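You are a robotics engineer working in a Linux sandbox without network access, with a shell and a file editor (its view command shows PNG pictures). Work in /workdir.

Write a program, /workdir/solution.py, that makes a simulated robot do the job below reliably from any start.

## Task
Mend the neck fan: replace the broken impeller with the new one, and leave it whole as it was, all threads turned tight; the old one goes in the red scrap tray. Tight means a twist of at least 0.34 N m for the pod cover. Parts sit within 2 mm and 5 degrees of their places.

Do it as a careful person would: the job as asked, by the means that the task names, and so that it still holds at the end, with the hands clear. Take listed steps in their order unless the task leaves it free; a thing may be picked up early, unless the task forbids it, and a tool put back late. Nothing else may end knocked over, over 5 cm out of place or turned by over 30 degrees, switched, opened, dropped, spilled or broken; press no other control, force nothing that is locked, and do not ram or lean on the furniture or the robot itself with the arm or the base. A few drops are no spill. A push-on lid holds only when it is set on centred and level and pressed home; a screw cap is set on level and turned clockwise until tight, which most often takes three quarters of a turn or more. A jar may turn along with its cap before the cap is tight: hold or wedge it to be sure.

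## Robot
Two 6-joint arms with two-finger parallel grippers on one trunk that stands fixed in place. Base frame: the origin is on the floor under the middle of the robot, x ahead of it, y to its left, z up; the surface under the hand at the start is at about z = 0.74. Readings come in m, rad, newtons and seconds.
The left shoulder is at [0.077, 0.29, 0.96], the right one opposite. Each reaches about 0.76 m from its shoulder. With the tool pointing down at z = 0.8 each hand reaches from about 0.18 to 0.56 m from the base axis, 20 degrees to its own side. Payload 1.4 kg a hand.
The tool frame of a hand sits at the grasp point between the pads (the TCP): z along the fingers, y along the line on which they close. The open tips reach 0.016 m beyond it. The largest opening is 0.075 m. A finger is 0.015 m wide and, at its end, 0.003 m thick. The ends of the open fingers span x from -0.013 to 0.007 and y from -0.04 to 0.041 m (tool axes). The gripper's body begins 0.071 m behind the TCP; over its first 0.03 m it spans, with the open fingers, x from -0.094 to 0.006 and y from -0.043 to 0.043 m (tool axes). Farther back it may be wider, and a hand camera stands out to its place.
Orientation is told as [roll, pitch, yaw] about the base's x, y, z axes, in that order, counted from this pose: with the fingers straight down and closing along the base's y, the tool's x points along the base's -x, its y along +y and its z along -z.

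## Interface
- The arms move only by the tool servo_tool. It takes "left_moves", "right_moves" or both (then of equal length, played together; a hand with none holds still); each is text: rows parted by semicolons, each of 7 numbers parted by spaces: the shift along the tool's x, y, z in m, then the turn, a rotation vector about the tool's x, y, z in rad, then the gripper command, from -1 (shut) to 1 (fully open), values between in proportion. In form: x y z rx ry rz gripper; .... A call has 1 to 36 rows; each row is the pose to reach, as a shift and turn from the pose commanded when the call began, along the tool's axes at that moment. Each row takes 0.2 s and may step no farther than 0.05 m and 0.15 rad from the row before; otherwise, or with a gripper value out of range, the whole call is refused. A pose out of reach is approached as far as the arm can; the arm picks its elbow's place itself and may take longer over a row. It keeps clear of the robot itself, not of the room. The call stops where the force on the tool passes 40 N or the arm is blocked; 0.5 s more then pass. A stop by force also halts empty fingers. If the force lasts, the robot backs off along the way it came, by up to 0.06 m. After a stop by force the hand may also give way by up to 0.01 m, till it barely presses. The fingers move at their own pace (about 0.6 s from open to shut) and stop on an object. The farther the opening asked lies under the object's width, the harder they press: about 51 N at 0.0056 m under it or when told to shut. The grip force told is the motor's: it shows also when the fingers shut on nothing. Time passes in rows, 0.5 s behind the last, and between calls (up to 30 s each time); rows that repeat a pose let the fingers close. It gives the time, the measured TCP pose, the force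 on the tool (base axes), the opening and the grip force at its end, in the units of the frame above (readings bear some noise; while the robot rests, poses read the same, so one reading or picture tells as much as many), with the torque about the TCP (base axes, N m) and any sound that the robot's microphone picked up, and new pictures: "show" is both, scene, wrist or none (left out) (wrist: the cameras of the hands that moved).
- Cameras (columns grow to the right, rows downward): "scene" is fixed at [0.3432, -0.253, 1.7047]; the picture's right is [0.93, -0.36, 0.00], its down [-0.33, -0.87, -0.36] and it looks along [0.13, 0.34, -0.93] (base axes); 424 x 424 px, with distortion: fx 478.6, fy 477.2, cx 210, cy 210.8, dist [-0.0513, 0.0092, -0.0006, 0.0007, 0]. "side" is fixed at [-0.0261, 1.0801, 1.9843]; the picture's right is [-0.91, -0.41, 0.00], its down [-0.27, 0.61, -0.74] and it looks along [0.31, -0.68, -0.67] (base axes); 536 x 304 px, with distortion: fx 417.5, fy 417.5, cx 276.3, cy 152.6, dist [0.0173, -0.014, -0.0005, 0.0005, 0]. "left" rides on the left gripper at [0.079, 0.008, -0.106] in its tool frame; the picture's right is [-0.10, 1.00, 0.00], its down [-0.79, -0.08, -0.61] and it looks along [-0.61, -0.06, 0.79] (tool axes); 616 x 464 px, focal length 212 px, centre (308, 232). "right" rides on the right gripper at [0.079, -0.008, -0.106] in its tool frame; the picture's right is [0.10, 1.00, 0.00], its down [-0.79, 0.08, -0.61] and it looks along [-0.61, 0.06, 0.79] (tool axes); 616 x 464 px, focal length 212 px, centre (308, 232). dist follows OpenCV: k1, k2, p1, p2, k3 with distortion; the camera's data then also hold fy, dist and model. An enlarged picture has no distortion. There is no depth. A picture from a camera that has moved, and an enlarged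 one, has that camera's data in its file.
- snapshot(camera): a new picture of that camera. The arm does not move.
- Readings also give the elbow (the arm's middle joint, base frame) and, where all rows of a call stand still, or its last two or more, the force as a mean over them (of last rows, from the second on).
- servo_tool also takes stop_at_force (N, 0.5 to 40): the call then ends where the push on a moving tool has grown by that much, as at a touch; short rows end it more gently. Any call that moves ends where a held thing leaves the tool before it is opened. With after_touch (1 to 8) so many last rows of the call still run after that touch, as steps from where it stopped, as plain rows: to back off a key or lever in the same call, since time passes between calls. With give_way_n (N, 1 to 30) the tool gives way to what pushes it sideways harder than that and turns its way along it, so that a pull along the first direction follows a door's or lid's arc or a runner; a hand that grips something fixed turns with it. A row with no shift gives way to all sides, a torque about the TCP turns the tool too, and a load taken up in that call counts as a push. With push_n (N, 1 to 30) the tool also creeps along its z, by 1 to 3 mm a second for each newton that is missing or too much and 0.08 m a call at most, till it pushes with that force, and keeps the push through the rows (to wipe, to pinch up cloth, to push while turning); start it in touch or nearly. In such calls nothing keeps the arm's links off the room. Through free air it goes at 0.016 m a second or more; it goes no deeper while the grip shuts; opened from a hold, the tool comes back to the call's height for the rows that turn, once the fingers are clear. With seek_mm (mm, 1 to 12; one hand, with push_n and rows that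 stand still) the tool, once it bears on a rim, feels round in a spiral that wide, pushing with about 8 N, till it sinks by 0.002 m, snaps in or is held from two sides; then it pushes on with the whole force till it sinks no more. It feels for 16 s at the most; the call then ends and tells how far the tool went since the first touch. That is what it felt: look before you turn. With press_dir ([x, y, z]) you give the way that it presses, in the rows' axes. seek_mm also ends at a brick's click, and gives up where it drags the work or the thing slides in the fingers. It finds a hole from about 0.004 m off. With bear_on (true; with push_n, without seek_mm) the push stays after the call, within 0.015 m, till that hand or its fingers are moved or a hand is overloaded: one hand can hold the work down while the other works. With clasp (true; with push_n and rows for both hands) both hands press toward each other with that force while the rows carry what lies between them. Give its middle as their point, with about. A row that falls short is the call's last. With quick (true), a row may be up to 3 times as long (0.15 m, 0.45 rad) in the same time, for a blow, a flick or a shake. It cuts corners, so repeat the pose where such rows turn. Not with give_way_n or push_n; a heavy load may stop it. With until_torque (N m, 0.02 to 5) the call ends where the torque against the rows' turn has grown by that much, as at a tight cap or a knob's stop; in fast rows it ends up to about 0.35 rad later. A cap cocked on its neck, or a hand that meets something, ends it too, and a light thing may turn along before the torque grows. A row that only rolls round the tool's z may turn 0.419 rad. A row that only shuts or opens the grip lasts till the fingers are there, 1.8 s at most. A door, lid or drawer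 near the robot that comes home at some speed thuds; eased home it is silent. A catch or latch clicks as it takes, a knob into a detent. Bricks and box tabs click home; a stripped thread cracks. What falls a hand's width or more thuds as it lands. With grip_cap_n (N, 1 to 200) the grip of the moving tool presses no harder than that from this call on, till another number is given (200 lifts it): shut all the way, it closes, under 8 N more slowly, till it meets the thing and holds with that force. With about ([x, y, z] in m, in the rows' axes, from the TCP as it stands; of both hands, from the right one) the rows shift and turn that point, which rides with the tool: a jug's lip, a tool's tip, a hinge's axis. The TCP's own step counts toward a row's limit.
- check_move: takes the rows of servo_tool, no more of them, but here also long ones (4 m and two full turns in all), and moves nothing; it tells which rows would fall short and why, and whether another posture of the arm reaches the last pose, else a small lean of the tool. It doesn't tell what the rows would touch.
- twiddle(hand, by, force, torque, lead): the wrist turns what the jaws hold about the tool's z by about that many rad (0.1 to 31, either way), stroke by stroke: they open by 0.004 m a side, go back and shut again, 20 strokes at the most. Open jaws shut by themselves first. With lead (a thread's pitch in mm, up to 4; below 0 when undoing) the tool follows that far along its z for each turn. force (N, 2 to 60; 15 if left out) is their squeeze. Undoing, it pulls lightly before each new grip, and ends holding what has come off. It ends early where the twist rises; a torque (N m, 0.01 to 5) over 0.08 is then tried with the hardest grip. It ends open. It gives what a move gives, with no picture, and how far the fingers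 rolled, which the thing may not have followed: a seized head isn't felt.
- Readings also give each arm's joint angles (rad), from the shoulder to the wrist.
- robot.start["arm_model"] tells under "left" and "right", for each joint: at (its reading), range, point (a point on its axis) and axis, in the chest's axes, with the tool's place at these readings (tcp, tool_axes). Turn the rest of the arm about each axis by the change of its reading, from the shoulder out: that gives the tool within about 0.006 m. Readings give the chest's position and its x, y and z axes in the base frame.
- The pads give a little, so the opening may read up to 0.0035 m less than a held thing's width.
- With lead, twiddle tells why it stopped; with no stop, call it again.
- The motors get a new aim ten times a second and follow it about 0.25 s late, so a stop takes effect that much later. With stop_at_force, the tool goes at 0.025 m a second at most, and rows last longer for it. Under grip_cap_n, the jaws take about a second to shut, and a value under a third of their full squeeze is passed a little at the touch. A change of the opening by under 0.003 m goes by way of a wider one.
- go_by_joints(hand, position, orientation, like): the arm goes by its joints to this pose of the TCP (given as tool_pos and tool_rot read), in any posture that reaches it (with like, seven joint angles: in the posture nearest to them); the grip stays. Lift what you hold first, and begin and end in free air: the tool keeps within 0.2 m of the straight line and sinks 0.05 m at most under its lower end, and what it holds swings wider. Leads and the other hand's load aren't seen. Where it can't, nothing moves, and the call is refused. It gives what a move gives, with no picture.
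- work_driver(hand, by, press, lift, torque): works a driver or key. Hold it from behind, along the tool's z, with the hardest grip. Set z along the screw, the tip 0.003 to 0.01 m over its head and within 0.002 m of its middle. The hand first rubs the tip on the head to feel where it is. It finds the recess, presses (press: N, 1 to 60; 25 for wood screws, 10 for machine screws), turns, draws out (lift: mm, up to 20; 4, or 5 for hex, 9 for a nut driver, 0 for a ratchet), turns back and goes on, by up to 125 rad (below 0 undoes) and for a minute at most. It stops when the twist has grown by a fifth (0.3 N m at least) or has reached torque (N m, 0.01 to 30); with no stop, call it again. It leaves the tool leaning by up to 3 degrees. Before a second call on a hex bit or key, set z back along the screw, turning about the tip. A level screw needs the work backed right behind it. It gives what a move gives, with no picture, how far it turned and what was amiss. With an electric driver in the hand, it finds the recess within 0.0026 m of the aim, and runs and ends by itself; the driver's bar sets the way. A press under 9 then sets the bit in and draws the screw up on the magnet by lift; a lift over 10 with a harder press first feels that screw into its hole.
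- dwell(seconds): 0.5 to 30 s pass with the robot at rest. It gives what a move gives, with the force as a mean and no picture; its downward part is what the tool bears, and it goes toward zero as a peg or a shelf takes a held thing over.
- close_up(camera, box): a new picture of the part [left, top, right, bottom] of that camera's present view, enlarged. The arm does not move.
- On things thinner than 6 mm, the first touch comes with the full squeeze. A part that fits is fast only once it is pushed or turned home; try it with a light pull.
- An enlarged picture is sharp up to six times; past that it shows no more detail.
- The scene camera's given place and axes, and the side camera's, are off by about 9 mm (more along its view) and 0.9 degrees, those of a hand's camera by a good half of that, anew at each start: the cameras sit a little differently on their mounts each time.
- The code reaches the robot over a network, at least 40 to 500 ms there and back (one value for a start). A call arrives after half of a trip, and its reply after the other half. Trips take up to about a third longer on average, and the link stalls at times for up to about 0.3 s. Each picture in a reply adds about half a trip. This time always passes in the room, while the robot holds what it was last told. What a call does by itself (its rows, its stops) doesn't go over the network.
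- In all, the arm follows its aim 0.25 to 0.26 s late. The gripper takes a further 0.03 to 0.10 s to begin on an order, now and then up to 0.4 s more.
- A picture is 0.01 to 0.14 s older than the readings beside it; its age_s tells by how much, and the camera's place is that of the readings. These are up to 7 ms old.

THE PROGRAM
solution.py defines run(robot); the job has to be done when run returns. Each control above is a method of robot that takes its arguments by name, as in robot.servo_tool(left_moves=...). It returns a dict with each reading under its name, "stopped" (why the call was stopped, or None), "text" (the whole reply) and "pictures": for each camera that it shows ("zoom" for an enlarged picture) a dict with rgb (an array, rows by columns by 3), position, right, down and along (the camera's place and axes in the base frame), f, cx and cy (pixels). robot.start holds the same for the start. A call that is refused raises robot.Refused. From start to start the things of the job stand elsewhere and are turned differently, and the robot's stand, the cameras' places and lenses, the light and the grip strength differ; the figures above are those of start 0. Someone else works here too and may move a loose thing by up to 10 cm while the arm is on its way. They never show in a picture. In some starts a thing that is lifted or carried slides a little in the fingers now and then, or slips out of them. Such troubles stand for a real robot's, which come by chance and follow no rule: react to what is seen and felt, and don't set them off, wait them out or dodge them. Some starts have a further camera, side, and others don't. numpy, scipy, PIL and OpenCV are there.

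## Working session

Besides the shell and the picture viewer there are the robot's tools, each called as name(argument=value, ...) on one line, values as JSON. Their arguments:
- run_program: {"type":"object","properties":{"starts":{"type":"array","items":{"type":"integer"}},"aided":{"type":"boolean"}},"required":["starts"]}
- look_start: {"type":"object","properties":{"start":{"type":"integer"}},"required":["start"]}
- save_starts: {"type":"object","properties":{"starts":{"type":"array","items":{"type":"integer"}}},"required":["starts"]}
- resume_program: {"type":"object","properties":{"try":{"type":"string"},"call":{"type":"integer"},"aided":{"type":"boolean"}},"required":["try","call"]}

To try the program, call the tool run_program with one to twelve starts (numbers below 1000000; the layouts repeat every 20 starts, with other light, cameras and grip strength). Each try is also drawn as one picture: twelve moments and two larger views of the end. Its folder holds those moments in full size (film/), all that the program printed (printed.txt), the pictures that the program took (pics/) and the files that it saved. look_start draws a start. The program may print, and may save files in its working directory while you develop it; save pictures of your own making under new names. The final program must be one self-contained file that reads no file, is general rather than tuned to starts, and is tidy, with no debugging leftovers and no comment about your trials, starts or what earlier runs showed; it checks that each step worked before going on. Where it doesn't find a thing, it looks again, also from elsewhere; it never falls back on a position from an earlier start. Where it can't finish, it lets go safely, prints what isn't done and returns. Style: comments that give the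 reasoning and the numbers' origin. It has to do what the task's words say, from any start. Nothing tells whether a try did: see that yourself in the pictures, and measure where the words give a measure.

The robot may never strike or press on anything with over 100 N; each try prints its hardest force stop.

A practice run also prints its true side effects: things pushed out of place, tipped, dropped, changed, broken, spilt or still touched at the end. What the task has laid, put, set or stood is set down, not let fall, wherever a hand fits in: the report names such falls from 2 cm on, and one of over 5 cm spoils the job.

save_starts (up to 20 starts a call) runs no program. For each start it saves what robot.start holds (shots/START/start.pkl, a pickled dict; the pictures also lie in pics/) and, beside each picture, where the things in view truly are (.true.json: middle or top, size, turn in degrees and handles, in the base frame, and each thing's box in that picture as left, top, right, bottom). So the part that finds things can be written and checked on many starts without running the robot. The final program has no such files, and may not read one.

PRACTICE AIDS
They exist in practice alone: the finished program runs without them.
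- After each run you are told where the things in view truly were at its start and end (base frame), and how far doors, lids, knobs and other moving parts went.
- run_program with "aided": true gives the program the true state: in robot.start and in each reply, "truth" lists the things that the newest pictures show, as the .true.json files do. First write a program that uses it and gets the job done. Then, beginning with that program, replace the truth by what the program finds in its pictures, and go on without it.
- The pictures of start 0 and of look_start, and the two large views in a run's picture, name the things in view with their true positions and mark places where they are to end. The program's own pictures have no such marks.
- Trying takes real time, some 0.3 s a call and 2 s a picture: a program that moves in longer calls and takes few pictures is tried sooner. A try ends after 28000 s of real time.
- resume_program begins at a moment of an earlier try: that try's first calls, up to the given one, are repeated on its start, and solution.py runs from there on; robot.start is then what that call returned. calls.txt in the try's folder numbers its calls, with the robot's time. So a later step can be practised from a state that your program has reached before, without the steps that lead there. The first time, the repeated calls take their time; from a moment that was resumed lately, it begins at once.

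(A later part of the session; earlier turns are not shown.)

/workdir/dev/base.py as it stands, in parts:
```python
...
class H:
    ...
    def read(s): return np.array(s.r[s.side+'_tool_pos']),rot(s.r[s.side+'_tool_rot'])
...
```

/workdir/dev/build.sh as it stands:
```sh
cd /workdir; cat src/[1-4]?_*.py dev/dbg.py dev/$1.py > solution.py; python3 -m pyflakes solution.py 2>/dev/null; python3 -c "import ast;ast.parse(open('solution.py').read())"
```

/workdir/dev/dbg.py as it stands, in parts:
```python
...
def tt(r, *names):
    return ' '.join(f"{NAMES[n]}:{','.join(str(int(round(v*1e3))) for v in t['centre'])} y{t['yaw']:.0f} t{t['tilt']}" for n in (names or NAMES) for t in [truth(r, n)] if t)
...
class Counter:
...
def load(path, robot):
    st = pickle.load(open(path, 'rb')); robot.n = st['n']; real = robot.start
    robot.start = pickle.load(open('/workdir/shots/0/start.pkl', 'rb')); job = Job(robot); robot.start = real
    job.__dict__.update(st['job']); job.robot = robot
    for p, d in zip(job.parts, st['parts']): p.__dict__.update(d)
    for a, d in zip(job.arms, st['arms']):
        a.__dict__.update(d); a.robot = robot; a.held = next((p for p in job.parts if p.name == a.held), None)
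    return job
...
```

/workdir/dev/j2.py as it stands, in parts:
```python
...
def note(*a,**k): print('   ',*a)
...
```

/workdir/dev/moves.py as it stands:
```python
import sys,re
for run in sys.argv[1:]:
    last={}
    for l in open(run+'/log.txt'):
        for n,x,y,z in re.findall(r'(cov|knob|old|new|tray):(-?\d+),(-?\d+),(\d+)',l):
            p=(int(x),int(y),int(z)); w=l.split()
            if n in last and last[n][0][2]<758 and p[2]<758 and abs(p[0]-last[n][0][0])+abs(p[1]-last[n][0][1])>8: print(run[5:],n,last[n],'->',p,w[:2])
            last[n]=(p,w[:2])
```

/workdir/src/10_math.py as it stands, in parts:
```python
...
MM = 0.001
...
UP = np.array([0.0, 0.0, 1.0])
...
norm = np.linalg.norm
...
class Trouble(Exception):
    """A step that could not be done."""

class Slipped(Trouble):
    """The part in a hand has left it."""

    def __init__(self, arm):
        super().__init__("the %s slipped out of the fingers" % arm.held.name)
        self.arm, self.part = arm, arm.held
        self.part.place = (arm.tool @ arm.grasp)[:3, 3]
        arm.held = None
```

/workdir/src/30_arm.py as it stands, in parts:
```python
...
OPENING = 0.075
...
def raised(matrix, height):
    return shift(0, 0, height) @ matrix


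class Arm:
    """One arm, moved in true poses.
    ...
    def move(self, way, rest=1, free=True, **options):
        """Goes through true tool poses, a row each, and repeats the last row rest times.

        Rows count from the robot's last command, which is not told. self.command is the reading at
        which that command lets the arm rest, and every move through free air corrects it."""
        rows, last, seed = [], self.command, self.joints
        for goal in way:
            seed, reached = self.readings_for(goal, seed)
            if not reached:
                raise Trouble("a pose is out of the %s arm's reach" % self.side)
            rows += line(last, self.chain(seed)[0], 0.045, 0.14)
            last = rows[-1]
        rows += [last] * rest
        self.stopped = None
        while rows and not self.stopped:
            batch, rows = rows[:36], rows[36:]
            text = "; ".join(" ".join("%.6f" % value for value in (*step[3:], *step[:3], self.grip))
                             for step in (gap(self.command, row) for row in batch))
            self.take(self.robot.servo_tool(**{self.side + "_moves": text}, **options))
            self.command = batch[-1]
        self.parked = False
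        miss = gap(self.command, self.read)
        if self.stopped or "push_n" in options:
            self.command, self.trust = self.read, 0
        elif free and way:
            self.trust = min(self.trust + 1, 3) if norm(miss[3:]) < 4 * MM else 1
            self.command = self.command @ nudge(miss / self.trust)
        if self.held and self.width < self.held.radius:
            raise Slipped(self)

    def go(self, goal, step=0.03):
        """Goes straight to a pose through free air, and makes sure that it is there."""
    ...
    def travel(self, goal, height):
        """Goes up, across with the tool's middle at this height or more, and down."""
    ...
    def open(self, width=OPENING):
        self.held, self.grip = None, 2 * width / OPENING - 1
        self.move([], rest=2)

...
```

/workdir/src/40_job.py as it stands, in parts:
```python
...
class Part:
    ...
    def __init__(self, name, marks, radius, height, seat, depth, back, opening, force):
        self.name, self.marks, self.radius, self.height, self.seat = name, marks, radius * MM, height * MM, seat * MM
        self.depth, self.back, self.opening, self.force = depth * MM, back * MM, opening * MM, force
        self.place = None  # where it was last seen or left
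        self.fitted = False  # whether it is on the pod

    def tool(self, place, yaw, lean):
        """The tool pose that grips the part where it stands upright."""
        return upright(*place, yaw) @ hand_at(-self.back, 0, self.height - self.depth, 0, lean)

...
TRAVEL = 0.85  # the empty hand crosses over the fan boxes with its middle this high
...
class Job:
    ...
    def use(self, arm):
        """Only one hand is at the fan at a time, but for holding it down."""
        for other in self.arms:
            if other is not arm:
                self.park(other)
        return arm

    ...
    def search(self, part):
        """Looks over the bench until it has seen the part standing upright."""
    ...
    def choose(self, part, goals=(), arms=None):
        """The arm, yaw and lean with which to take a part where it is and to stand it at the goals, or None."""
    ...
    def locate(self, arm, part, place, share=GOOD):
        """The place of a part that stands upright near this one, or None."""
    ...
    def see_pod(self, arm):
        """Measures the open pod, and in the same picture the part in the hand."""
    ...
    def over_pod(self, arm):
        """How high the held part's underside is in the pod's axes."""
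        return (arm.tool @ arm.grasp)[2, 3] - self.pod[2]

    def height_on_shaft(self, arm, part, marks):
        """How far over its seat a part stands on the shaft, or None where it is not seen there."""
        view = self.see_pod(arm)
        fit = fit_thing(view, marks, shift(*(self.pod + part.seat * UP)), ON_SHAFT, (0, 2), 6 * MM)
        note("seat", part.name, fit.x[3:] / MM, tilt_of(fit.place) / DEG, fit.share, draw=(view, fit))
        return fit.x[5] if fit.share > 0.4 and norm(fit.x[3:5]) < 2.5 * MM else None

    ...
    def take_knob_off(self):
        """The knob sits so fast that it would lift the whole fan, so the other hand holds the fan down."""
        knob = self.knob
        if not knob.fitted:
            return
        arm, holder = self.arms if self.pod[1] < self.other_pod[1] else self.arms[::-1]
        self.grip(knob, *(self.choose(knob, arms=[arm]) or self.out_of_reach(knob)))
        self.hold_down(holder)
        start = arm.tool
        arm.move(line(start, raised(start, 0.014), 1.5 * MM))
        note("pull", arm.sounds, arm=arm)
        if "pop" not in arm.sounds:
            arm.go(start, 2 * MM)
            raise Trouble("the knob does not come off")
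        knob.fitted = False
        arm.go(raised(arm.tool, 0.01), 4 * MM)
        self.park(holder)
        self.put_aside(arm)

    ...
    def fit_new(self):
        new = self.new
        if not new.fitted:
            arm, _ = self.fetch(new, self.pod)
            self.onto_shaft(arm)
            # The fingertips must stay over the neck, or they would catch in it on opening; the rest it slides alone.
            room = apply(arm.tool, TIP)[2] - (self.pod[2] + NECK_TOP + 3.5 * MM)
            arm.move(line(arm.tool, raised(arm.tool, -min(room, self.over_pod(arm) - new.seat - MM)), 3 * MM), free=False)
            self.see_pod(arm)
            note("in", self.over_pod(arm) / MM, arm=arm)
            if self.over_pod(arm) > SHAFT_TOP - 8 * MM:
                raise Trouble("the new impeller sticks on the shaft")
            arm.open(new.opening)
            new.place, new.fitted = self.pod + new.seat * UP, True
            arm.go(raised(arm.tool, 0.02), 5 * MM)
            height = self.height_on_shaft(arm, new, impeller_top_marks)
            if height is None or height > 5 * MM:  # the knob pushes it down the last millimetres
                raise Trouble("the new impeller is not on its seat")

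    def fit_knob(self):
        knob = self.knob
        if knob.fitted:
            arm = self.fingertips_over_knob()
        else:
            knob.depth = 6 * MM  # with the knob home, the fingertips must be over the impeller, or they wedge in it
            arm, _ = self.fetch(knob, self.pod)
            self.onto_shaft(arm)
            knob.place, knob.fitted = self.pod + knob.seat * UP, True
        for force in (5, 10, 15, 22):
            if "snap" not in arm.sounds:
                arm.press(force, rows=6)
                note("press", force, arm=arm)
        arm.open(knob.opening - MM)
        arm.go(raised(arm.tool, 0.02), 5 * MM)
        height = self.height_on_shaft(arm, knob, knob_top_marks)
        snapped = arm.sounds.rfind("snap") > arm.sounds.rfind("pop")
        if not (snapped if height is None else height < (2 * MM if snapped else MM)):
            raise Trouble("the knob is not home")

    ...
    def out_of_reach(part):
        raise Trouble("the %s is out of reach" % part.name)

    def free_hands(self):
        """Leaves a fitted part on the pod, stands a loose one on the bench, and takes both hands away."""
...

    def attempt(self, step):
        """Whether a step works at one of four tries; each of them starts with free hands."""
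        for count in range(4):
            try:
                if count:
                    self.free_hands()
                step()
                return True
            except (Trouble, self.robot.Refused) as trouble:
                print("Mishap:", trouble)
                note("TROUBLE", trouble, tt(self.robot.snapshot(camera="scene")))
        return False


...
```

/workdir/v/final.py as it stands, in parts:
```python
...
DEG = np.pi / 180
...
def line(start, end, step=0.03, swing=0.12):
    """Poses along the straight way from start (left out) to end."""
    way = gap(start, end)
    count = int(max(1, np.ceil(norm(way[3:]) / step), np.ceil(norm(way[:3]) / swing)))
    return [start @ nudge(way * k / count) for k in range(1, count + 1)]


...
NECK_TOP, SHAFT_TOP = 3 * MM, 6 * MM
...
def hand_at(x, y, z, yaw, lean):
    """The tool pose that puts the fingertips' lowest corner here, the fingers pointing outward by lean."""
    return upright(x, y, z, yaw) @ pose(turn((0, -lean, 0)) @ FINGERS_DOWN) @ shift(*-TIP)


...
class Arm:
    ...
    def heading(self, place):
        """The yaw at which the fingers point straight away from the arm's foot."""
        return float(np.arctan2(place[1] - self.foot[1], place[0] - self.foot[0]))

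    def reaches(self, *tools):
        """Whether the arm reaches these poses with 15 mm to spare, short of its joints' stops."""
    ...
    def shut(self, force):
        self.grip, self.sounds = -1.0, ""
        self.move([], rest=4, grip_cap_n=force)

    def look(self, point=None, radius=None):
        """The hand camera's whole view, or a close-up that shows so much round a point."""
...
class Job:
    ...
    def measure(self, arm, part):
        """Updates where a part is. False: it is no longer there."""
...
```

View /workdir/v/a.png

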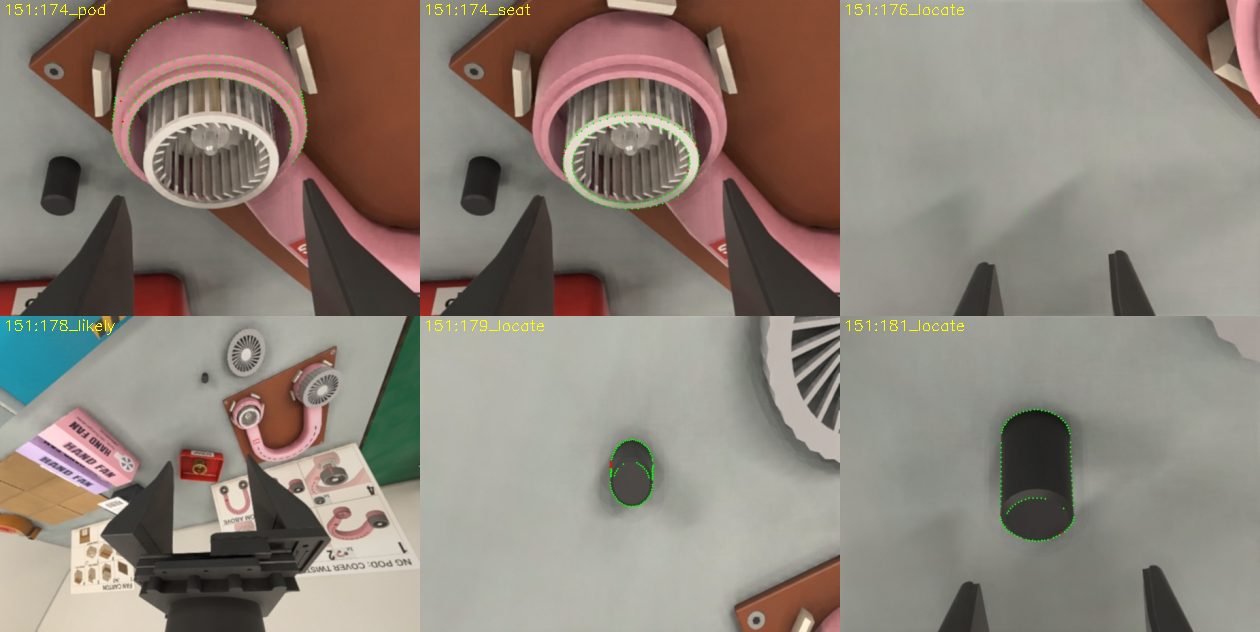

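```bash
cd /workdir; python3 - <<'EOF'
def edit(p, pairs):
    s=open(p).read()
    for a,b in pairs:
        assert s.count(a)==1,(s.count(a),a)
        s=s.replace(a,b)
    open(p,'w').write(s)
edit('src/10_math.py', [('''


class Slipped(Trouble):
    """The part in a hand has left it."""

    def __init__(self, arm):
        super().__init__("the %s slipped out of the fingers" % arm.held.name)
        self.arm, self.part = arm, arm.held
        self.part.place = (arm.tool @ arm.grasp)[:3, 3]
        arm.held = None
''','')])
edit('src/30_arm.py', [('''        if self.held and self.width < self.held.radius:
            raise Slipped(self)
''','''        if self.held and self.width < 2 * self.held.radius - 6 * MM:  # the pads give by 3.5 mm at most
            part, self.held = self.held, None
            part.place, part.lost = (self.tool @ self.grasp)[:3, 3], True
            raise Trouble("the %s slipped out of the fingers" % part.name)
''')])
edit('src/40_job.py', [('''        self.fitted = False  # whether it is on the pod
''','''        self.fitted = False  # whether it is on the pod
        self.lost = False  # whether it has slipped out of a hand and not been seen since
'''),
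('''    def height_on_shaft(self, arm, part, marks):
        """How far over its seat a part stands on the shaft, or None where it is not seen there."""
        view = self.see_pod(arm)
''','''    def height_on_shaft(self, arm, part):
        """How far over its seat a part stands on the shaft, or None where it is not seen there."""
        view, marks = self.see_pod(arm), knob_top_marks if part is self.knob else impeller_top_marks
'''),
('self.height_on_shaft(arm, new, impeller_top_marks)','self.height_on_shaft(arm, new)'),
('self.height_on_shaft(arm, knob, knob_top_marks)','self.height_on_shaft(arm, knob)'),
('''    def attempt(self, step):''','''    def find_lost(self):
        """Finds what has slipped: back on the pod, if it fell from just over that, or else on the bench."""
        for part in self.parts:
            if part.lost:
                part.fitted = norm(part.place[:2] - self.pod[:2]) < 0.02
                if part.fitted:
                    part.place = self.pod + part.seat * UP
                    arm, yaw, lean = self.choose(part) or self.out_of_reach(part)
                    arm.grip = 1.0
                    self.use(arm).travel(raised(part.tool(part.place, yaw, lean), part.depth + 0.02), TRAVEL)
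                    seen = self.locate(arm, part, part.place) if part is self.cover else self.height_on_shaft(arm, part)
                    part.fitted = seen is not None
                if not part.fitted:
                    self.search(part)
                part.lost = False

    def attempt(self, step):'''),
('''                    self.free_hands()
                step()''','''                    self.free_hands()
                    self.find_lost()
                step()'''),
('''        if "pop" not in arm.sounds:
            arm.go(start, 2 * MM)
            raise Trouble("the knob does not come off")
''','''        if "pop" not in arm.sounds:  # a knob that only stood on the shaft comes off silently
            self.see_pod(arm)
            if self.over_pod(arm) < SHAFT_TOP + 2 * MM:
                arm.go(start, 2 * MM)
                raise Trouble("the knob does not come off")
'''),
])
EOF
cat > dev/r4.py <<'EOF'

# fault injection: drop held things at chosen moments
_move = Arm.move
DROPS = []
class Inject:
    count = 0; rows = 0; held = None; z = 0; done = set()
def move(self, way, rest=1, free=True, **options):
    I = Inject
    if self.held is not I.held and self.held is not None:
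        I.held, I.rows = self.held, 0; I.z = self.tool[2, 3]
    if self.held is None and I.held is not None and not any(a.held for a in I.job.arms): I.held = None
    if self.held is not None and not self.held.fitted and way:
        key = (I.step, self.held.name)
        for k, (step, name, rows) in enumerate(DROPS):
            if k not in I.done and key == (step, name):
                if I.rows + len(way) >= rows:
                    I.done.add(k)
                    _move(self, way[:max(1, rows - I.rows)], rest=0, free=False)
                    part = self.held; self.held = None; w = self.width
                    note('DROP', part.name, (self.tool @ self.grasp)[:3, 3] / MM)
                    self.grip = 2 * min(w + 5 * MM, OPENING) / OPENING - 1; _move(self, [], rest=1)
                    self.grip = -1.0; _move(self, [], rest=4)
                    note('DROPPED', tt(self.robot.snapshot(camera='scene')), '/', tt(self.robot.snapshot(camera=self.side)))
                    self.held = part
                    return _move(self, [], rest=1)
        I.rows += len(way)
    return _move(self, way, rest, free, **options)
Arm.move = move
_attempt = Job.attempt
def attempt(self, step):
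    Inject.job, Inject.step = self, step.__name__
    return _attempt(self, step)
Job.attempt = attempt
_run = run
def run(robot):
    rng = np.random.default_rng(int(abs(np.sum(robot.start['pictures']['scene']['rgb'].astype(float)))) % 2**31)
    cases = [('take_cover_off', 'cover'), ('take_knob_off', 'knob'), ('scrap_old', 'broken impeller'), ('fit_new', 'new impeller'), ('fit_knob', 'knob'), ('put_cover_on', 'cover')]
    for k in PICK(rng): DROPS.append((*cases[k], int(rng.integers(2, 16))))
    print(DROPS)
    _run(robot)
PICK = lambda rng: [0, 2, 3, 5, (1, 4)[rng.integers(2)]]
EOF
sh dev/build.sh r4
```

```text
(no output)
```

run_program(starts=[152,153,154,155,156,157], aided=true)

```text
start 152: the program ran to its end; ended at 263 s after 159 calls; force stops 0; side effects: none; picture: runs/036_start152/film.png
truly, at the start (base frame, m): new impeller middle [0.392, 0.124, 0.752], turned 127.0 degrees; pod cover middle [0.505, 0.073, 0.78], turned -90.0 degrees; broken impeller middle [0.505, 0.073, 0.768], turned -90.0 degrees; red scrap tray top [0.587, -0.11, 0.744], turned -36.0 degrees; neck fan body middle [0.572, 0.135, 0.769], turned -90.0 degrees; pink fan box middle [0.435, -0.276, 0.778], turned -91.0 degrees; scent pad middle [0.553, 0.455, 0.745], turned -90.0 degrees; yellow key middle [0.413, 0.525, 0.745], turned -90.0 degrees; purple fan box middle [0.435, -0.362, 0.778], turned -90.0 degrees; red scrap tray middle [0.587, -0.11, 0.755], turned -36.0 degrees; blue cell middle [0.503, 0.523, 0.754], turned -90.0 degrees; scent cap middle [0.618, 0.455, 0.745], turned -90.0 degrees; white key middle [0.413, 0.58, 0.745], turned -90.0 degrees
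truly, at the end (base frame, m): new impeller middle [0.392, 0.124, 0.752], turned 127.0 degrees; retaining knob middle [0.508, 0.073, 0.778], turned -88.0 degrees; pod cover middle [0.49, 0.073, 0.776], turned 101.0 degrees; broken impeller middle [0.507, 0.073, 0.768], turned -89.0 degrees; red scrap tray top [0.587, -0.11, 0.744], turned -36.0 degrees; purple fan box middle [0.435, -0.362, 0.778], turned -90.0 degrees; pink fan box middle [0.435, -0.276, 0.778], turned -91.0 degrees; white lead box middle [0.448, -0.441, 0.76], turned -89.0 degrees; blue cell middle [0.503, 0.523, 0.754], turned -90.0 degrees; fan carton left bottom flap middle [0.4, -0.6, 0.749], turned to 0.0 degrees (shut 90.0, open 0.0); scent pad middle [0.553, 0.455, 0.745], turned -90.0 degrees; fan carton front bottom flap middle [0.397, -0.62, 0.742], turned to 0.0 degrees (shut 90.0, open 0.0); strap eye middle [0.406, 0.635, 0.749], turned -90.0 degrees; shipping label middle [0.618, -0.39, 0.815], turned -90.0 degrees; key board middle [0.503, 0.612, 0.758], turned -90.0 degrees; fan carton left wall middle [0.498, -0.6, 0.749], turned to 2.0 degrees (shut 90.0, open 0.0)
truly, parts that move: fan carton left bottom flap turns from 90 (shut) to 0 (open) degrees: 0 at the start, 0 to 0 on the way, 0 at the end; fan carton front bottom flap turns from 90 (shut) to 0 (open) degrees: 0 at the start, 0 to 0 on the way, 0 at the end; fan carton left wall turns from 90 (shut) to 0 (open) degrees: 2 at the start, 2 to 2 on the way, 2 at the end
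[('take_cover_off', 'cover', 4), ('scrap_old', 'broken impeller', 8), ('fit_new', 'new impeller', 13), ('put_cover_on', 'cover', 9), ('take_knob_off', 'knob', 11)]
Mishap: the cover slipped out of the fingers
Mishap: the cover was not found
Mishap: the cover was not found
Mishap: the cover was not found
Not done: unscrew the pod's cover
Not done: pull the knob off
Not done: put the broken impeller in the tray
Not done: put the new impeller on the shaft
Not done: press the knob home
Not done: screw the cover tight
Not done: see that the broken impeller is still in the tray

start 153: the program ran to its end; ended at 478 s after 350 calls; force stops 0; side effects: none; picture: runs/036_start153/film.png
truly, at the start (base frame, m): new impeller middle [0.314, 0.105, 0.752], turned -8.0 degrees; pod cover middle [0.455, 0.123, 0.78], turned -90.0 degrees; broken impeller middle [0.455, 0.123, 0.768], turned -90.0 degrees; red scrap tray top [0.533, -0.038, 0.744], turned -121.0 degrees; pink fan box middle [0.385, -0.226, 0.778], turned -91.0 degrees; red scrap tray middle [0.533, -0.038, 0.755], turned -121.0 degrees; purple fan box middle [0.385, -0.312, 0.778], turned -90.0 degrees; neck fan body middle [0.522, 0.185, 0.769], turned -90.0 degrees; white lead box middle [0.398, -0.391, 0.76], turned -89.0 degrees; shipping label middle [0.568, -0.34, 0.815], turned -90.0 degrees
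truly, at the end (base frame, m): new impeller middle [0.457, 0.123, 0.768], turned 5.0 degrees; retaining knob middle [0.325, 0.127, 0.747], turned -100.0 degrees; pod cover middle [0.357, 0.173, 0.752], turned 68.0 degrees; broken impeller middle [0.535, -0.037, 0.756], turned -106.0 degrees; red scrap tray top [0.533, -0.038, 0.744], turned -121.0 degrees; purple fan box middle [0.385, -0.312, 0.778], turned -90.0 degrees; white lead box middle [0.398, -0.391, 0.76], turned -89.0 degrees; pink fan box middle [0.385, -0.226, 0.778], turned -91.0 degrees; fan carton left bottom flap middle [0.35, -0.55, 0.749], turned to 0.0 degrees (shut 90.0, open 0.0); fan carton front bottom flap middle [0.347, -0.57, 0.742], turned to 0.0 degrees (shut 90.0, open 0.0); shipping label middle [0.568, -0.34, 0.815], turned -90.0 degrees; fan carton left wall middle [0.448, -0.55, 0.749], turned to 2.0 degrees (shut 90.0, open 0.0); blue cell middle [0.453, 0.573, 0.754], turned -90.0 degrees; scent pad middle [0.503, 0.505, 0.745], turned -90.0 degrees; fan carton middle [0.448, -0.57, 0.742], turned -90.0 degrees; label feeder middle [0.594, -0.34, 0.777], turned -90.0 degrees
truly, parts that move: fan carton left bottom flap turns from 90 (shut) to 0 (open) degrees: 0 at the start, 0 to 0 on the way, 0 at the end; fan carton front bottom flap turns from 90 (shut) to 0 (open) degrees: 0 at the start, 0 to 0 on the way, 0 at the end; fan carton left wall turns from 90 (shut) to 0 (open) degrees: 2 at the start, 2 to 2 on the way, 2 at the end; fan carton left top flap turns from 90 (shut) to 0 (open) degrees: 0 at the start, 0 to 0 on the way, 0 at the end; fan carton front top flap turns from 90 (shut) to 0 (open) degrees: 0 at the start, 0 to 0 on the way, 0 at the end
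[('take_cover_off', 'cover', 13), ('scrap_old', 'broken impeller', 10), ('fit_new', 'new impeller', 8), ('put_cover_on', 'cover', 12), ('fit_knob', 'knob', 8)]
Mishap: the cover slipped out of the fingers
Mishap: the broken impeller slipped out of the fingers
Mishap: the new impeller slipped out of the fingers
Mishap: the knob slipped out of the fingers
Mishap: the knob was not found
Mishap: the knob was not found
Mishap: the knob was not found
Not done: press the knob home
Not done: screw the cover tight
Not done: see that the broken impeller is still in the tray

start 154: the program ran to its end; ended at 500 s after 291 calls; force stops 0; side effects: none; picture: runs/036_start154/film.png
truly, at the start (base frame, m): new impeller middle [0.321, -0.043, 0.752], turned 81.0 degrees; pod cover middle [0.405, -0.027, 0.78], turned -90.0 degrees; broken impeller middle [0.405, -0.027, 0.768], turned -90.0 degrees; red scrap tray top [0.43, -0.203, 0.744], turned -106.0 degrees; neck fan body middle [0.472, 0.035, 0.769], turned -90.0 degrees; red scrap tray middle [0.43, -0.203, 0.755], turned -106.0 degrees; pink fan box middle [0.335, -0.376, 0.778], turned -91.0 degrees; scent pad middle [0.453, 0.355, 0.745], turned -90.0 degrees; purple fan box middle [0.335, -0.462, 0.778], turned -90.0 degrees; yellow key middle [0.313, 0.425, 0.745], turned -90.0 degrees; scent cap middle [0.518, 0.355, 0.745], turned -90.0 degrees; blue cell middle [0.403, 0.423, 0.754], turned -90.0 degrees; white key middle [0.313, 0.48, 0.745], turned -90.0 degrees; small rotor middle [0.518, 0.44, 0.751], turned -90.0 degrees; shipping label middle [0.518, -0.49, 0.815], turned -90.0 degrees
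truly, at the end (base frame, m): new impeller middle [0.404, -0.027, 0.768], turned 68.0 degrees; retaining knob middle [0.404, -0.027, 0.778], turned -93.0 degrees; pod cover middle [0.404, -0.027, 0.78], turned 21.0 degrees; broken impeller middle [0.428, -0.206, 0.756], turned -112.0 degrees; red scrap tray top [0.43, -0.203, 0.744], turned -106.0 degrees; pink fan box middle [0.335, -0.376, 0.778], turned -91.0 degrees; purple fan box middle [0.335, -0.462, 0.778], turned -90.0 degrees; blue cell middle [0.403, 0.423, 0.754], turned -90.0 degrees; white lead box middle [0.348, -0.541, 0.76], turned -89.0 degrees; strap eye middle [0.306, 0.535, 0.749], turned -90.0 degrees; scent pad middle [0.453, 0.355, 0.745], turned -90.0 degrees; key board middle [0.403, 0.512, 0.758], turned -90.0 degrees; red scrap tray middle [0.43, -0.203, 0.755], turned -106.0 degrees; shipping label middle [0.518, -0.49, 0.815], turned -90.0 degrees; scent cap middle [0.518, 0.355, 0.745], turned -90.0 degrees; small rotor middle [0.518, 0.44, 0.751], turned -90.0 degrees
truly, parts that move: fan carton left bottom flap turns from 90 (shut) to 0 (open) degrees: 0 at the start, 0 to 0 on the way, 0 at the end; fan carton left wall turns from 90 (shut) to 0 (open) degrees: 2 at the start, 2 to 2 on the way, 2 at the end
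[('take_cover_off', 'cover', 11), ('scrap_old', 'broken impeller', 2), ('fit_new', 'new impeller', 7), ('put_cover_on', 'cover', 3), ('take_knob_off', 'knob', 3)]
Mishap: the cover slipped out of the fingers
Mishap: the knob slipped out of the fingers
Mishap: the new impeller slipped out of the fingers

start 155: the program ran to its end; ended at 462 s after 279 calls; force stops 0; side effects: none; picture: runs/036_start155/film.png
truly, at the start (base frame, m): new impeller middle [0.351, 0.019, 0.752], turned -83.0 degrees; pod cover middle [0.405, 0.123, 0.78], turned -90.0 degrees; broken impeller middle [0.405, 0.123, 0.768], turned -90.0 degrees; red scrap tray top [0.412, -0.115, 0.744], turned 9.0 degrees; pink fan box middle [0.335, -0.226, 0.778], turned -91.0 degrees; neck fan body middle [0.472, 0.185, 0.769], turned -90.0 degrees; red scrap tray middle [0.412, -0.115, 0.755], turned 9.0 degrees; purple fan box middle [0.335, -0.312, 0.778], turned -90.0 degrees; scent pad middle [0.453, 0.505, 0.745], turned -90.0 degrees; white lead box middle [0.348, -0.391, 0.76], turned -89.0 degrees; shipping label middle [0.518, -0.34, 0.815], turned -90.0 degrees; scent cap middle [0.518, 0.505, 0.745], turned -90.0 degrees; yellow key middle [0.313, 0.575, 0.745], turned -90.0 degrees; blue cell middle [0.403, 0.573, 0.754], turned -90.0 degrees; label feeder middle [0.544, -0.34, 0.777], turned -90.0 degrees; leaflet middle [0.733, 0.098, 0.873], turned -79.0 degrees
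truly, at the end (base frame, m): new impeller middle [0.37, 0.044, 0.752], turned 18.0 degrees; retaining knob middle [0.401, 0.047, 0.75], turned -93.0 degrees; pod cover middle [0.308, 0.137, 0.752], turned 62.0 degrees; broken impeller middle [0.408, -0.114, 0.756], turned -114.0 degrees; red scrap tray top [0.412, -0.115, 0.744], turned 9.0 degrees; purple fan box middle [0.335, -0.312, 0.778], turned -90.0 degrees; white lead box middle [0.348, -0.391, 0.76], turned -89.0 degrees; pink fan box middle [0.335, -0.226, 0.778], turned -91.0 degrees; fan carton left bottom flap middle [0.301, -0.55, 0.749], turned to 0.0 degrees (shut 90.0, open 0.0); fan carton front bottom flap middle [0.297, -0.57, 0.742], turned to 0.0 degrees (shut 90.0, open 0.0); fan carton left wall middle [0.398, -0.55, 0.749], turned to 2.0 degrees (shut 90.0, open 0.0); shipping label middle [0.518, -0.34, 0.815], turned -90.0 degrees; fan carton middle [0.398, -0.57, 0.742], turned -90.0 degrees; neck fan body middle [0.473, 0.187, 0.769], turned -89.0 degrees; scent pad middle [0.453, 0.505, 0.745], turned -90.0 degrees; label feeder middle [0.544, -0.34, 0.777], turned -90.0 degrees
truly, parts that move: fan carton left bottom flap turns from 90 (shut) to 0 (open) degrees: 0 at the start, 0 to 0 on the way, 0 at the end; fan carton front bottom flap turns from 90 (shut) to 0 (open) degrees: 0 at the start, 0 to 0 on the way, 0 at the end; fan carton left wall turns from 90 (shut) to 0 (open) degrees: 2 at the start, 2 to 2 on the way, 2 at the end; fan carton left top flap turns from 90 (shut) to 0 (open) degrees: 0 at the start, 0 to 0 on the way, 0 at the end
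[('take_cover_off', 'cover', 15), ('scrap_old', 'broken impeller', 2), ('fit_new', 'new impeller', 14), ('put_cover_on', 'cover', 3), ('fit_knob', 'knob', 4)]
Mishap: the cover slipped out of the fingers
Mishap: the new impeller slipped out of the fingers
Mishap: the new impeller was not found
Mishap: the new impeller was not found
Mishap: the new impeller was not found
Not done: put the new impeller on the shaft
Not done: press the knob home
Not done: screw the cover tight
Not done: see that the broken impeller is still in the tray

start 156: the program ran to its end; ended at 276 s after 190 calls; force stops 0; side effects: none; picture: runs/036_start156/film.png
truly, at the start (base frame, m): new impeller middle [0.453, -0.071, 0.752], turned -159.0 degrees; pod cover middle [0.505, 0.073, 0.78], turned -90.0 degrees; broken impeller middle [0.505, 0.073, 0.768], turned -90.0 degrees; red scrap tray top [0.613, -0.123, 0.744], turned -106.0 degrees; pink fan box middle [0.435, -0.276, 0.778], turned -91.0 degrees; purple fan box middle [0.435, -0.362, 0.778], turned -90.0 degrees; neck fan body middle [0.572, 0.135, 0.769], turned -90.0 degrees; red scrap tray middle [0.613, -0.123, 0.755], turned -106.0 degrees; white lead box middle [0.448, -0.441, 0.76], turned -89.0 degrees
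truly, at the end (base frame, m): new impeller middle [0.453, -0.071, 0.752], turned -159.0 degrees; retaining knob middle [0.508, 0.073, 0.778], turned -88.0 degrees; pod cover middle [0.418, 0.064, 0.752], turned 5.0 degrees; broken impeller middle [0.508, 0.073, 0.768], turned -88.0 degrees; red scrap tray top [0.613, -0.123, 0.744], turned -106.0 degrees; purple fan box middle [0.435, -0.362, 0.778], turned -90.0 degrees; pink fan box middle [0.435, -0.276, 0.778], turned -91.0 degrees; white lead box middle [0.448, -0.441, 0.76], turned -89.0 degrees; blue cell middle [0.503, 0.523, 0.754], turned -90.0 degrees; scent pad middle [0.553, 0.455, 0.745], turned -90.0 degrees; fan carton left bottom flap middle [0.4, -0.6, 0.749], turned to 0.0 degrees (shut 90.0, open 0.0); shipping label middle [0.618, -0.39, 0.815], turned -90.0 degrees; fan carton front bottom flap middle [0.397, -0.62, 0.742], turned to 0.0 degrees (shut 90.0, open 0.0); scent cap middle [0.618, 0.455, 0.745], turned -90.0 degrees; fan carton left wall middle [0.498, -0.6, 0.749], turned to 2.0 degrees (shut 90.0, open 0.0); label feeder middle [0.644, -0.39, 0.777], turned -90.0 degrees
truly, parts that move: fan carton left bottom flap turns from 90 (shut) to 0 (open) degrees: 0 at the start, 0 to 0 on the way, 0 at the end; fan carton front bottom flap turns from 90 (shut) to 0 (open) degrees: 0 at the start, 0 to 0 on the way, 0 at the end; fan carton left wall turns from 90 (shut) to 0 (open) degrees: 2 at the start, 2 to 2 on the way, 2 at the end
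[('take_cover_off', 'cover', 5), ('scrap_old', 'broken impeller', 13), ('fit_new', 'new impeller', 5), ('put_cover_on', 'cover', 6), ('take_knob_off', 'knob', 6)]
Mishap: the cover slipped out of the fingers
Mishap: the cover was not found
Mishap: the cover was not found
Mishap: the cover was not found
Not done: unscrew the pod's cover
Not done: pull the knob off
Not done: put the broken impeller in the tray
Not done: put the new impeller on the shaft
Not done: press the knob home
Not done: screw the cover tight
Not done: see that the broken impeller is still in the tray

start 157: the program ran to its end; ended at 254 s after 174 calls; force stops 0; side effects: none; picture: runs/036_start157/film.png
truly, at the start (base frame, m): new impeller middle [0.55, -0.021, 0.752], turned 176.0 degrees; pod cover middle [0.505, 0.073, 0.78], turned -90.0 degrees; broken impeller middle [0.505, 0.073, 0.768], turned -90.0 degrees; red scrap tray top [0.382, -0.032, 0.744], turned -96.0 degrees; red scrap tray middle [0.382, -0.032, 0.755], turned -96.0 degrees; pink fan box middle [0.435, -0.276, 0.778], turned -91.0 degrees; neck fan body middle [0.572, 0.135, 0.769], turned -90.0 degrees; purple fan box middle [0.435, -0.362, 0.778], turned -90.0 degrees; yellow key middle [0.413, 0.525, 0.745], turned -90.0 degrees; scent pad middle [0.553, 0.455, 0.745], turned -90.0 degrees; blue cell middle [0.503, 0.523, 0.754], turned -90.0 degrees; white key middle [0.413, 0.58, 0.745], turned -90.0 degrees; scent cap middle [0.618, 0.455, 0.745], turned -90.0 degrees
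truly, at the end (base frame, m): new impeller middle [0.55, -0.021, 0.752], turned 176.0 degrees; retaining knob middle [0.508, 0.073, 0.778], turned -88.0 degrees; pod cover middle [0.495, 0.068, 0.778], turned 98.0 degrees; broken impeller middle [0.508, 0.073, 0.768], turned -88.0 degrees; red scrap tray top [0.382, -0.032, 0.744], turned -96.0 degrees; purple fan box middle [0.435, -0.362, 0.778], turned -90.0 degrees; pink fan box middle [0.435, -0.276, 0.778], turned -91.0 degrees; white lead box middle [0.448, -0.441, 0.76], turned -89.0 degrees; fan carton left bottom flap middle [0.4, -0.6, 0.749], turned to 0.0 degrees (shut 90.0, open 0.0); blue cell middle [0.503, 0.523, 0.754], turned -90.0 degrees; fan carton front bottom flap middle [0.397, -0.62, 0.742], turned to 0.0 degrees (shut 90.0, open 0.0); scent pad middle [0.553, 0.455, 0.745], turned -90.0 degrees; shipping label middle [0.618, -0.39, 0.815], turned -90.0 degrees; fan carton left wall middle [0.498, -0.6, 0.749], turned to 2.0 degrees (shut 90.0, open 0.0); key board middle [0.503, 0.612, 0.758], turned -90.0 degrees; red scrap tray middle [0.382, -0.032, 0.755], turned -96.0 degrees
truly, parts that move: fan carton left bottom flap turns from 90 (shut) to 0 (open) degrees: 0 at the start, 0 to 0 on the way, 0 at the end; fan carton front bottom flap turns from 90 (shut) to 0 (open) degrees: 0 at the start, 0 to 0 on the way, 0 at the end; fan carton left wall turns from 90 (shut) to 0 (open) degrees: 2 at the start, 2 to 2 on the way, 2 at the end
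[('take_cover_off', 'cover', 4), ('scrap_old', 'broken impeller', 13), ('fit_new', 'new impeller', 4), ('put_cover_on', 'cover', 11), ('fit_knob', 'knob', 8)]
Mishap: the cover slipped out of the fingers
Mishap: the cover was not found
Mishap: the cover was not found
Mishap: the cover was not found
Not done: unscrew the pod's cover
Not done: pull the knob off
Not done: put the broken impeller in the tray
Not done: put the new impeller on the shaft
Not done: press the knob home
Not done: screw the cover tight
Not done: see that the broken impeller is still in the tray
```

```bash
cd /workdir; for d in runs/036*; do echo $d; grep -h -A1 -e ' DROP ' $d/log.txt | grep -v '^--' | sed 's/body:[^/]*//g; s/tray:.*//' | cut -c1-200;  grep -h DROPPED $d/log.txt | sed 's/body:[^/]*//g; s/tray:.*//' | cut -c1-200; done | uniq
```

```text
runs/036_start152
68 t116 DROP cover [493.5   63.44 791.73]
72 t120 DROPPED cov:490,73,776 y101 t44 knob:508,73,778 y-88 t0 old:507,73,768 y-89 t0 new:392,124,752 y127 t0 / cov:490,73,776 y101 t44 knob:508,73,778 y-88 t0 old:507,73,768 y-89 t0 new:392,124,752 
runs/036_start153
60 t99 DROP cover [374.91 166.93 780.3 ]
64 t103 DROPPED cov:357,173,752 y68 t0 knob:457,123,778 y-89 t0 old:457,123,768 y-89 t0 new:314,105,752 y-8 t0 / cov:357,173,752 y68 t0 knob:457,123,778 y-89 t0 old:457,123,768 y-89 t0 new:314,105,752
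114 t182 DROP broken impeller [471.84 123.29 783.29]
118 t187 DROPPED cov:357,173,752 y68 t0 knob:384,105,750 y-84 t0 old:457,123,768 y-88 t0 new:314,105,752 y-8 t0 / cov:357,173,752 y68 t0 knob:384,105,750 y-84 t0 old:457,123,768 y-88 t0 new:314,105,75
168 t269 DROP new impeller [332.24  97.94 776.1 ]
172 t273 DROPPED cov:357,173,752 y68 t0 knob:384,105,750 y-84 t0 old:535,-37,756 y-106 t0 new:315,106,752 y-8 t0 / cov:357,173,752 y68 t0 knob:384,105,750 y-84 t0 old:535,-37,756 y-106 t0 new:315,106,
217 t330 DROP knob [415.52 102.3  781.49]
221 t333 DROPPED cov:357,173,752 y68 t0 knob:396,108,750 y-83 t0 old:535,-37,756 y-106 t0 new:457,123,768 y5 t0 / cov:357,173,752 y68 t0 knob:396,108,750 y-83 t0 old:535,-37,756 y-106 t0 new:457,123,7
64 t103 DROPPED cov:357,173,752 y68 t0 knob:457,123,778 y-89 t0 old:457,123,768 y-89 t0 new:314,105,752 y-8 t0 / cov:357,173,752 y68 t0 knob:457,123,778 y-89 t0 old:457,123,768 y-89 t0 new:314,105,752
118 t187 DROPPED cov:357,173,752 y68 t0 knob:384,105,750 y-84 t0 old:457,123,768 y-88 t0 new:314,105,752 y-8 t0 / cov:357,173,752 y68 t0 knob:384,105,750 y-84 t0 old:457,123,768 y-88 t0 new:314,105,75
172 t273 DROPPED cov:357,173,752 y68 t0 knob:384,105,750 y-84 t0 old:535,-37,756 y-106 t0 new:315,106,752 y-8 t0 / cov:357,173,752 y68 t0 knob:384,105,750 y-84 t0 old:535,-37,756 y-106 t0 new:315,106,
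221 t333 DROPPED cov:357,173,752 y68 t0 knob:396,108,750 y-83 t0 old:535,-37,756 y-106 t0 new:457,123,768 y5 t0 / cov:357,173,752 y68 t0 knob:396,108,750 y-83 t0 old:535,-37,756 y-106 t0 new:457,123,7
runs/036_start154
61 t115 DROP cover [ 351.8  -101.04  777.94]
65 t120 DROPPED cov:351,-109,752 y69 t0 knob:408,-27,778 y-88 t0 old:407,-27,768 y-88 t0 new:321,-43,752 y81 t0 / cov:351,-109,752 y69 t0 knob:408,-27,778 y-88 t0 old:407,-27,768 y-88 t0 new:321,-43,7
89 t165 DROP knob [407.87 -13.41 784.01]
93 t169 DROPPED cov:351,-109,752 y69 t0 knob:408,-27,779 y-89 t0 old:407,-27,768 y-88 t0 new:321,-43,752 y81 t0 / cov:351,-109,752 y69 t0 knob:408,-27,779 y-89 t0 old:407,-27,768 y-88 t0 new:321,-43,7
146 t268 DROP broken impeller [407.12 -15.2  756.95]
150 t271 DROPPED cov:351,-109,752 y69 t0 knob:422,-100,750 y-99 t0 old:407,-27,768 y-89 t1 new:321,-43,752 y81 t0 / cov:351,-109,752 y69 t0 knob:422,-100,750 y-99 t0 old:407,-27,768 y-89 t1 new:321,-4
172 t313 DROP new impeller [323.07 -33.17 780.08]
176 t318 DROPPED cov:351,-109,752 y69 t0 knob:422,-100,750 y-99 t0 old:428,-206,756 y-112 t0 new:323,-42,752 y81 t0 / cov:351,-109,752 y69 t0 knob:422,-100,750 y-99 t0 old:428,-206,756 y-112 t0 new:32
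247 t434 DROP cover [ 351.36 -100.67  743.22]
251 t437 DROPPED cov:351,-110,752 y69 t0 knob:406,-27,778 y-90 t0 old:428,-206,756 y-112 t0 new:406,-28,768 y71 t0 / cov:351,-110,752 y69 t0 knob:406,-27,778 y-90 t0 old:428,-206,756 y-112 t0 new:406,
65 t120 DROPPED cov:351,-109,752 y69 t0 knob:408,-27,778 y-88 t0 old:407,-27,768 y-88 t0 new:321,-43,752 y81 t0 / cov:351,-109,752 y69 t0 knob:408,-27,778 y-88 t0 old:407,-27,768 y-88 t0 new:321,-43,7
93 t169 DROPPED cov:351,-109,752 y69 t0 knob:408,-27,779 y-89 t0 old:407,-27,768 y-88 t0 new:321,-43,752 y81 t0 / cov:351,-109,752 y69 t0 knob:408,-27,779 y-89 t0 old:407,-27,768 y-88 t0 new:321,-43,7
150 t271 DROPPED cov:351,-109,752 y69 t0 knob:422,-100,750 y-99 t0 old:407,-27,768 y-89 t1 new:321,-43,752 y81 t0 / cov:351,-109,752 y69 t0 knob:422,-100,750 y-99 t0 old:407,-27,768 y-89 t1 new:321,-4
176 t318 DROPPED cov:351,-109,752 y69 t0 knob:422,-100,750 y-99 t0 old:428,-206,756 y-112 t0 new:323,-42,752 y81 t0 / cov:351,-109,752 y69 t0 knob:422,-100,750 y-99 t0 old:428,-206,756 y-112 t0 new:32
251 t437 DROPPED cov:351,-110,752 y69 t0 knob:406,-27,778 y-90 t0 old:428,-206,756 y-112 t0 new:406,-28,768 y71 t0 / cov:351,-110,752 y69 t0 knob:406,-27,778 y-90 t0 old:428,-206,756 y-112 t0 new:406,
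runs/036_start155
63 t117 DROP cover [317.23 168.28 767.1 ]
67 t122 DROPPED cov:308,137,752 y62 t0 knob:408,123,778 y-89 t0 old:408,123,768 y-88 t0 new:351,19,752 y-83 t0 / cov:308,137,752 y62 t0 knob:408,123,778 y-89 t0 old:408,123,768 y-88 t0 new:351,19,752 
112 t209 DROP broken impeller [419.35 155.82 759.79]
116 t212 DROPPED cov:308,137,752 y62 t0 knob:401,47,750 y-93 t0 old:407,123,768 y-89 t0 new:351,19,752 y-83 t0 / cov:308,137,752 y62 t0 knob:401,47,750 y-93 t0 old:407,123,768 y-89 t0 new:351,19,752 y
141 t266 DROP new impeller [406.44 131.51 783.47]
145 t271 DROPPED cov:308,137,752 y62 t0 knob:401,47,750 y-93 t0 old:408,-114,756 y-114 t0 new:370,44,752 y18 t180 / cov:308,137,752 y62 t0 knob:401,47,750 y-93 t0 old:408,-114,756 y-114 t0 new:370,44,
67 t122 DROPPED cov:308,137,752 y62 t0 knob:408,123,778 y-89 t0 old:408,123,768 y-88 t0 new:351,19,752 y-83 t0 / cov:308,137,752 y62 t0 knob:408,123,778 y-89 t0 old:408,123,768 y-88 t0 new:351,19,752 
116 t212 DROPPED cov:308,137,752 y62 t0 knob:401,47,750 y-93 t0 old:407,123,768 y-89 t0 new:351,19,752 y-83 t0 / cov:308,137,752 y62 t0 knob:401,47,750 y-93 t0 old:407,123,768 y-89 t0 new:351,19,752 y
145 t271 DROPPED cov:308,137,752 y62 t0 knob:401,47,750 y-93 t0 old:408,-114,756 y-114 t0 new:370,44,752 y18 t180 / cov:308,137,752 y62 t0 knob:401,47,750 y-93 t0 old:408,-114,756 y-114 t0 new:370,44,
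runs/036_start156
64 t120 DROP cover [475.18  50.72 792.47]
68 t124 DROPPED cov:418,64,752 y5 t180 knob:508,73,778 y-88 t0 old:508,73,768 y-88 t0 new:453,-71,752 y-159 t0 / cov:418,64,752 y5 t180 knob:508,73,778 y-88 t0 old:508,73,768 y-88 t0 new:453,-71,752 y
runs/036_start157
64 t107 DROP cover [495.09  78.04 792.79]
68 t111 DROPPED cov:495,68,778 y98 t29 knob:508,73,778 y-88 t0 old:508,73,768 y-88 t0 new:550,-21,752 y176 t0 / cov:495,68,778 y98 t29 knob:508,73,778 y-88 t0 old:508,73,768 y-88 t0 new:550,-21,752 y1
```

```bash
cd /workdir; awk '$1>=221' runs/036_start153/log.txt | sed 's/  */ /g; s/cov:[^k]*//; s/old:.*//' | cut -c1-200 | head -24; python3 dev/moves.py runs/036_start153
```

```text
221 t333 DROPPED knob:396,108,750 y-83 t0 
223 t334 TROUBLE the knob slipped out of the fingers knob:396,108,750 y-83 t0 
226 t342 likely knob [(0.64, array([0.41, 0.1 ])), (0.37, array([ 0.42, -0.26])), (0.37, array([ 0.38, -0.27])), (0.35, array([ 0.39, -0.34]))] || knob:396,108,750 y-83 t0 
227 t342 locate knob [413.52 100.86 738.03] [83, 10] 0.87 -0.0003 || knob:396,108,750 y-83 t0 
227 t342 choice knob left 0.0 20.0 2.2692
229 t346 locate knob [422.35 94.83 747.62] [11, 4] 0.14 0.0145 || knob:325,127,747 y-100 t90 
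231 t350 likely knob [(0.5, array([0.34, 0.12])), (0.38, array([ 0.34, -0.26])), (0.37, array([ 0.42, -0.26])), (0.34, array([ 0.39, -0.34]))] || knob:325,127,747 y-100 t90 
232 t350 locate knob [334.55 120.95 731.39] [36, 3] 0.37 0.0059 || knob:325,127,747 y-100 t90 
233 t350 locate knob [ 334.7 -259.53 744.64] [21, 5] 0.24 -0.0909 || knob:325,127,747 y-100 t90 
234 t350 locate knob [ 423.62 -269.48 737.79] [24, 3] 0.25 -0.0891 || knob:325,127,747 y-100 t90 
235 t350 locate knob [ 379.15 -350.34 746.9 ] [16, 4] 0.19 -0.0955 || knob:325,127,747 y-100 t90 
237 t354 likely knob [(0.38, array([ 0.37, -0.26])), (0.37, array([ 0.42, -0.26])), (0.37, array([ 0.41, -0.33])), (0.34, array([ 0.41, -0.33]))] || knob:325,127,747 y-100 t90 
238 t354 locate knob [ 375.07 -265.16 735.19] [26, 1] 0.25 -0.1691 || knob:325,127,747 y-100 t90 
239 t354 locate knob [ 416.65 -249.34 742.08] [22, 4] 0.25 -0.0861 || knob:325,127,747 y-100 t90 
240 t354 locate knob [ 412.51 -325.28 740.57] [23, 1] 0.23 -0.0788 || knob:325,127,747 y-100 t90 
241 t354 locate knob [ 412.47 -325.3 740.52] [23, 1] 0.23 -0.0788 || knob:325,127,747 y-100 t90 
243 t360 likely knob [(0.3, array([0.49, 0.26])), (0.26, array([0.53, 0.22])), (0.25, array([0.36, 0.15])), (0.24, array([ 0.55, -0.02]))] || knob:325,127,747 y-100 t90 
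244 t360 locate knob [485.86 252.2 736.77] [28, 5] 0.31 -0.0039 || knob:325,127,747 y-100 t90 
245 t360 locate knob [538.52 222.78 740.63] [11, 0] 0.1 0.001 || knob:325,127,747 y-100 t90 
247 t364 likely knob [(0.36, array([ 0.33, -0.45])), (0.3, array([ 0.35, -0.25])), (0.29, array([ 0.39, -0.31])), (0.28, array([ 0.5 , -0.43]))] || knob:325,127,747 y-100 t90 
248 t364 locate knob [ 326.91 -440.65 745.8 ] [29, 6] 0.33 0.011 || knob:325,127,747 y-100 t90 
249 t364 locate knob [ 352.12 -252.26 741.07] [21, 3] 0.23 -0.0896 || knob:325,127,747 y-100 t90 
250 t364 locate knob [ 394.83 -317.39 736.64] [19, 4] 0.22 -0.0798 || knob:325,127,747 y-100 t90 
251 t364 locate knob [ 504.11 -433.06 739.7 ] [23, 3] 0.25 -0.2369 || knob:325,127,747 y-100 t90 
036_start153 knob ((384, 105, 750), ['214', 't326']) -> (396, 108, 750) ['221', 't333']
036_start153 knob ((396, 108, 750), ['227', 't342']) -> (325, 127, 747) ['229', 't346']
```

```bash
cd /workdir; grep CHECKPOINT runs/035_start14[0-3]/log.txt | grep c4; cat > dev/r5.py <<'EOF'

def topple(job, az, part=None):
    """dev: pushes the standing knob over toward azimuth az"""
    knob = part or job.knob
    arm, yaw, lean = job.choose(knob)
    job.use(arm).travel(raised(knob.tool(knob.place, yaw, lean), 0.03), TRAVEL)
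    job.measure(arm, knob)
    arm.shut(10)
    d = np.array([np.cos(az), np.sin(az), 0])
    at = lambda s, z: hand_at(*(knob.place + s * d + z * UP), yaw, 0)
    arm.go(at(-0.024, 0.04)); arm.go(at(-0.024, 0.017), 0.005)
    arm.move(line(arm.tool, at(0.008, 0.017), 0.006))
    arm.go(at(0.0, 0.05)); arm.open(knob.opening)
    note('TOPPLED', tt(job.robot.snapshot(camera=arm.side)))
    return arm
def run(robot):
    job = load('/workdir/runs/035_start141/c4.pkl', Counter(robot))
    for p in job.parts: p.lost = False
    knob = job.knob
    az = 160 * DEG
    arm = topple(job, az)
    at = knob.place + 0.018 * np.array([np.cos(az), np.sin(az), 0])
    for dy in (0, -60, 60):
        for lean in (20, 40, 0):
            tool = hand_at(*(at + 0.03 * UP), arm.heading(at) + dy * DEG, lean * DEG)
            if arm.reaches(tool):
                arm.go(tool)
                note('lying', dy, lean, draw=(arm.look(at + 0.006 * UP, 0.024),))
    for h in np.arange(-90, 91, 30):
        print(h, [[l for l in range(-50, 55, 5) if a.reaches(hand_at(*at, a.heading(at) + h * DEG, l * DEG))][::1] [:1] for a in job.arms])
EOF
sh dev/build.sh r5
```

```text
runs/035_start140/log.txt:140 t239 CHECKPOINT c4
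runs/035_start141/log.txt:150 t250 CHECKPOINT c4
runs/035_start142/log.txt:165 t271 CHECKPOINT c4
runs/035_start143/log.txt:148 t233 CHECKPOINT c4
```

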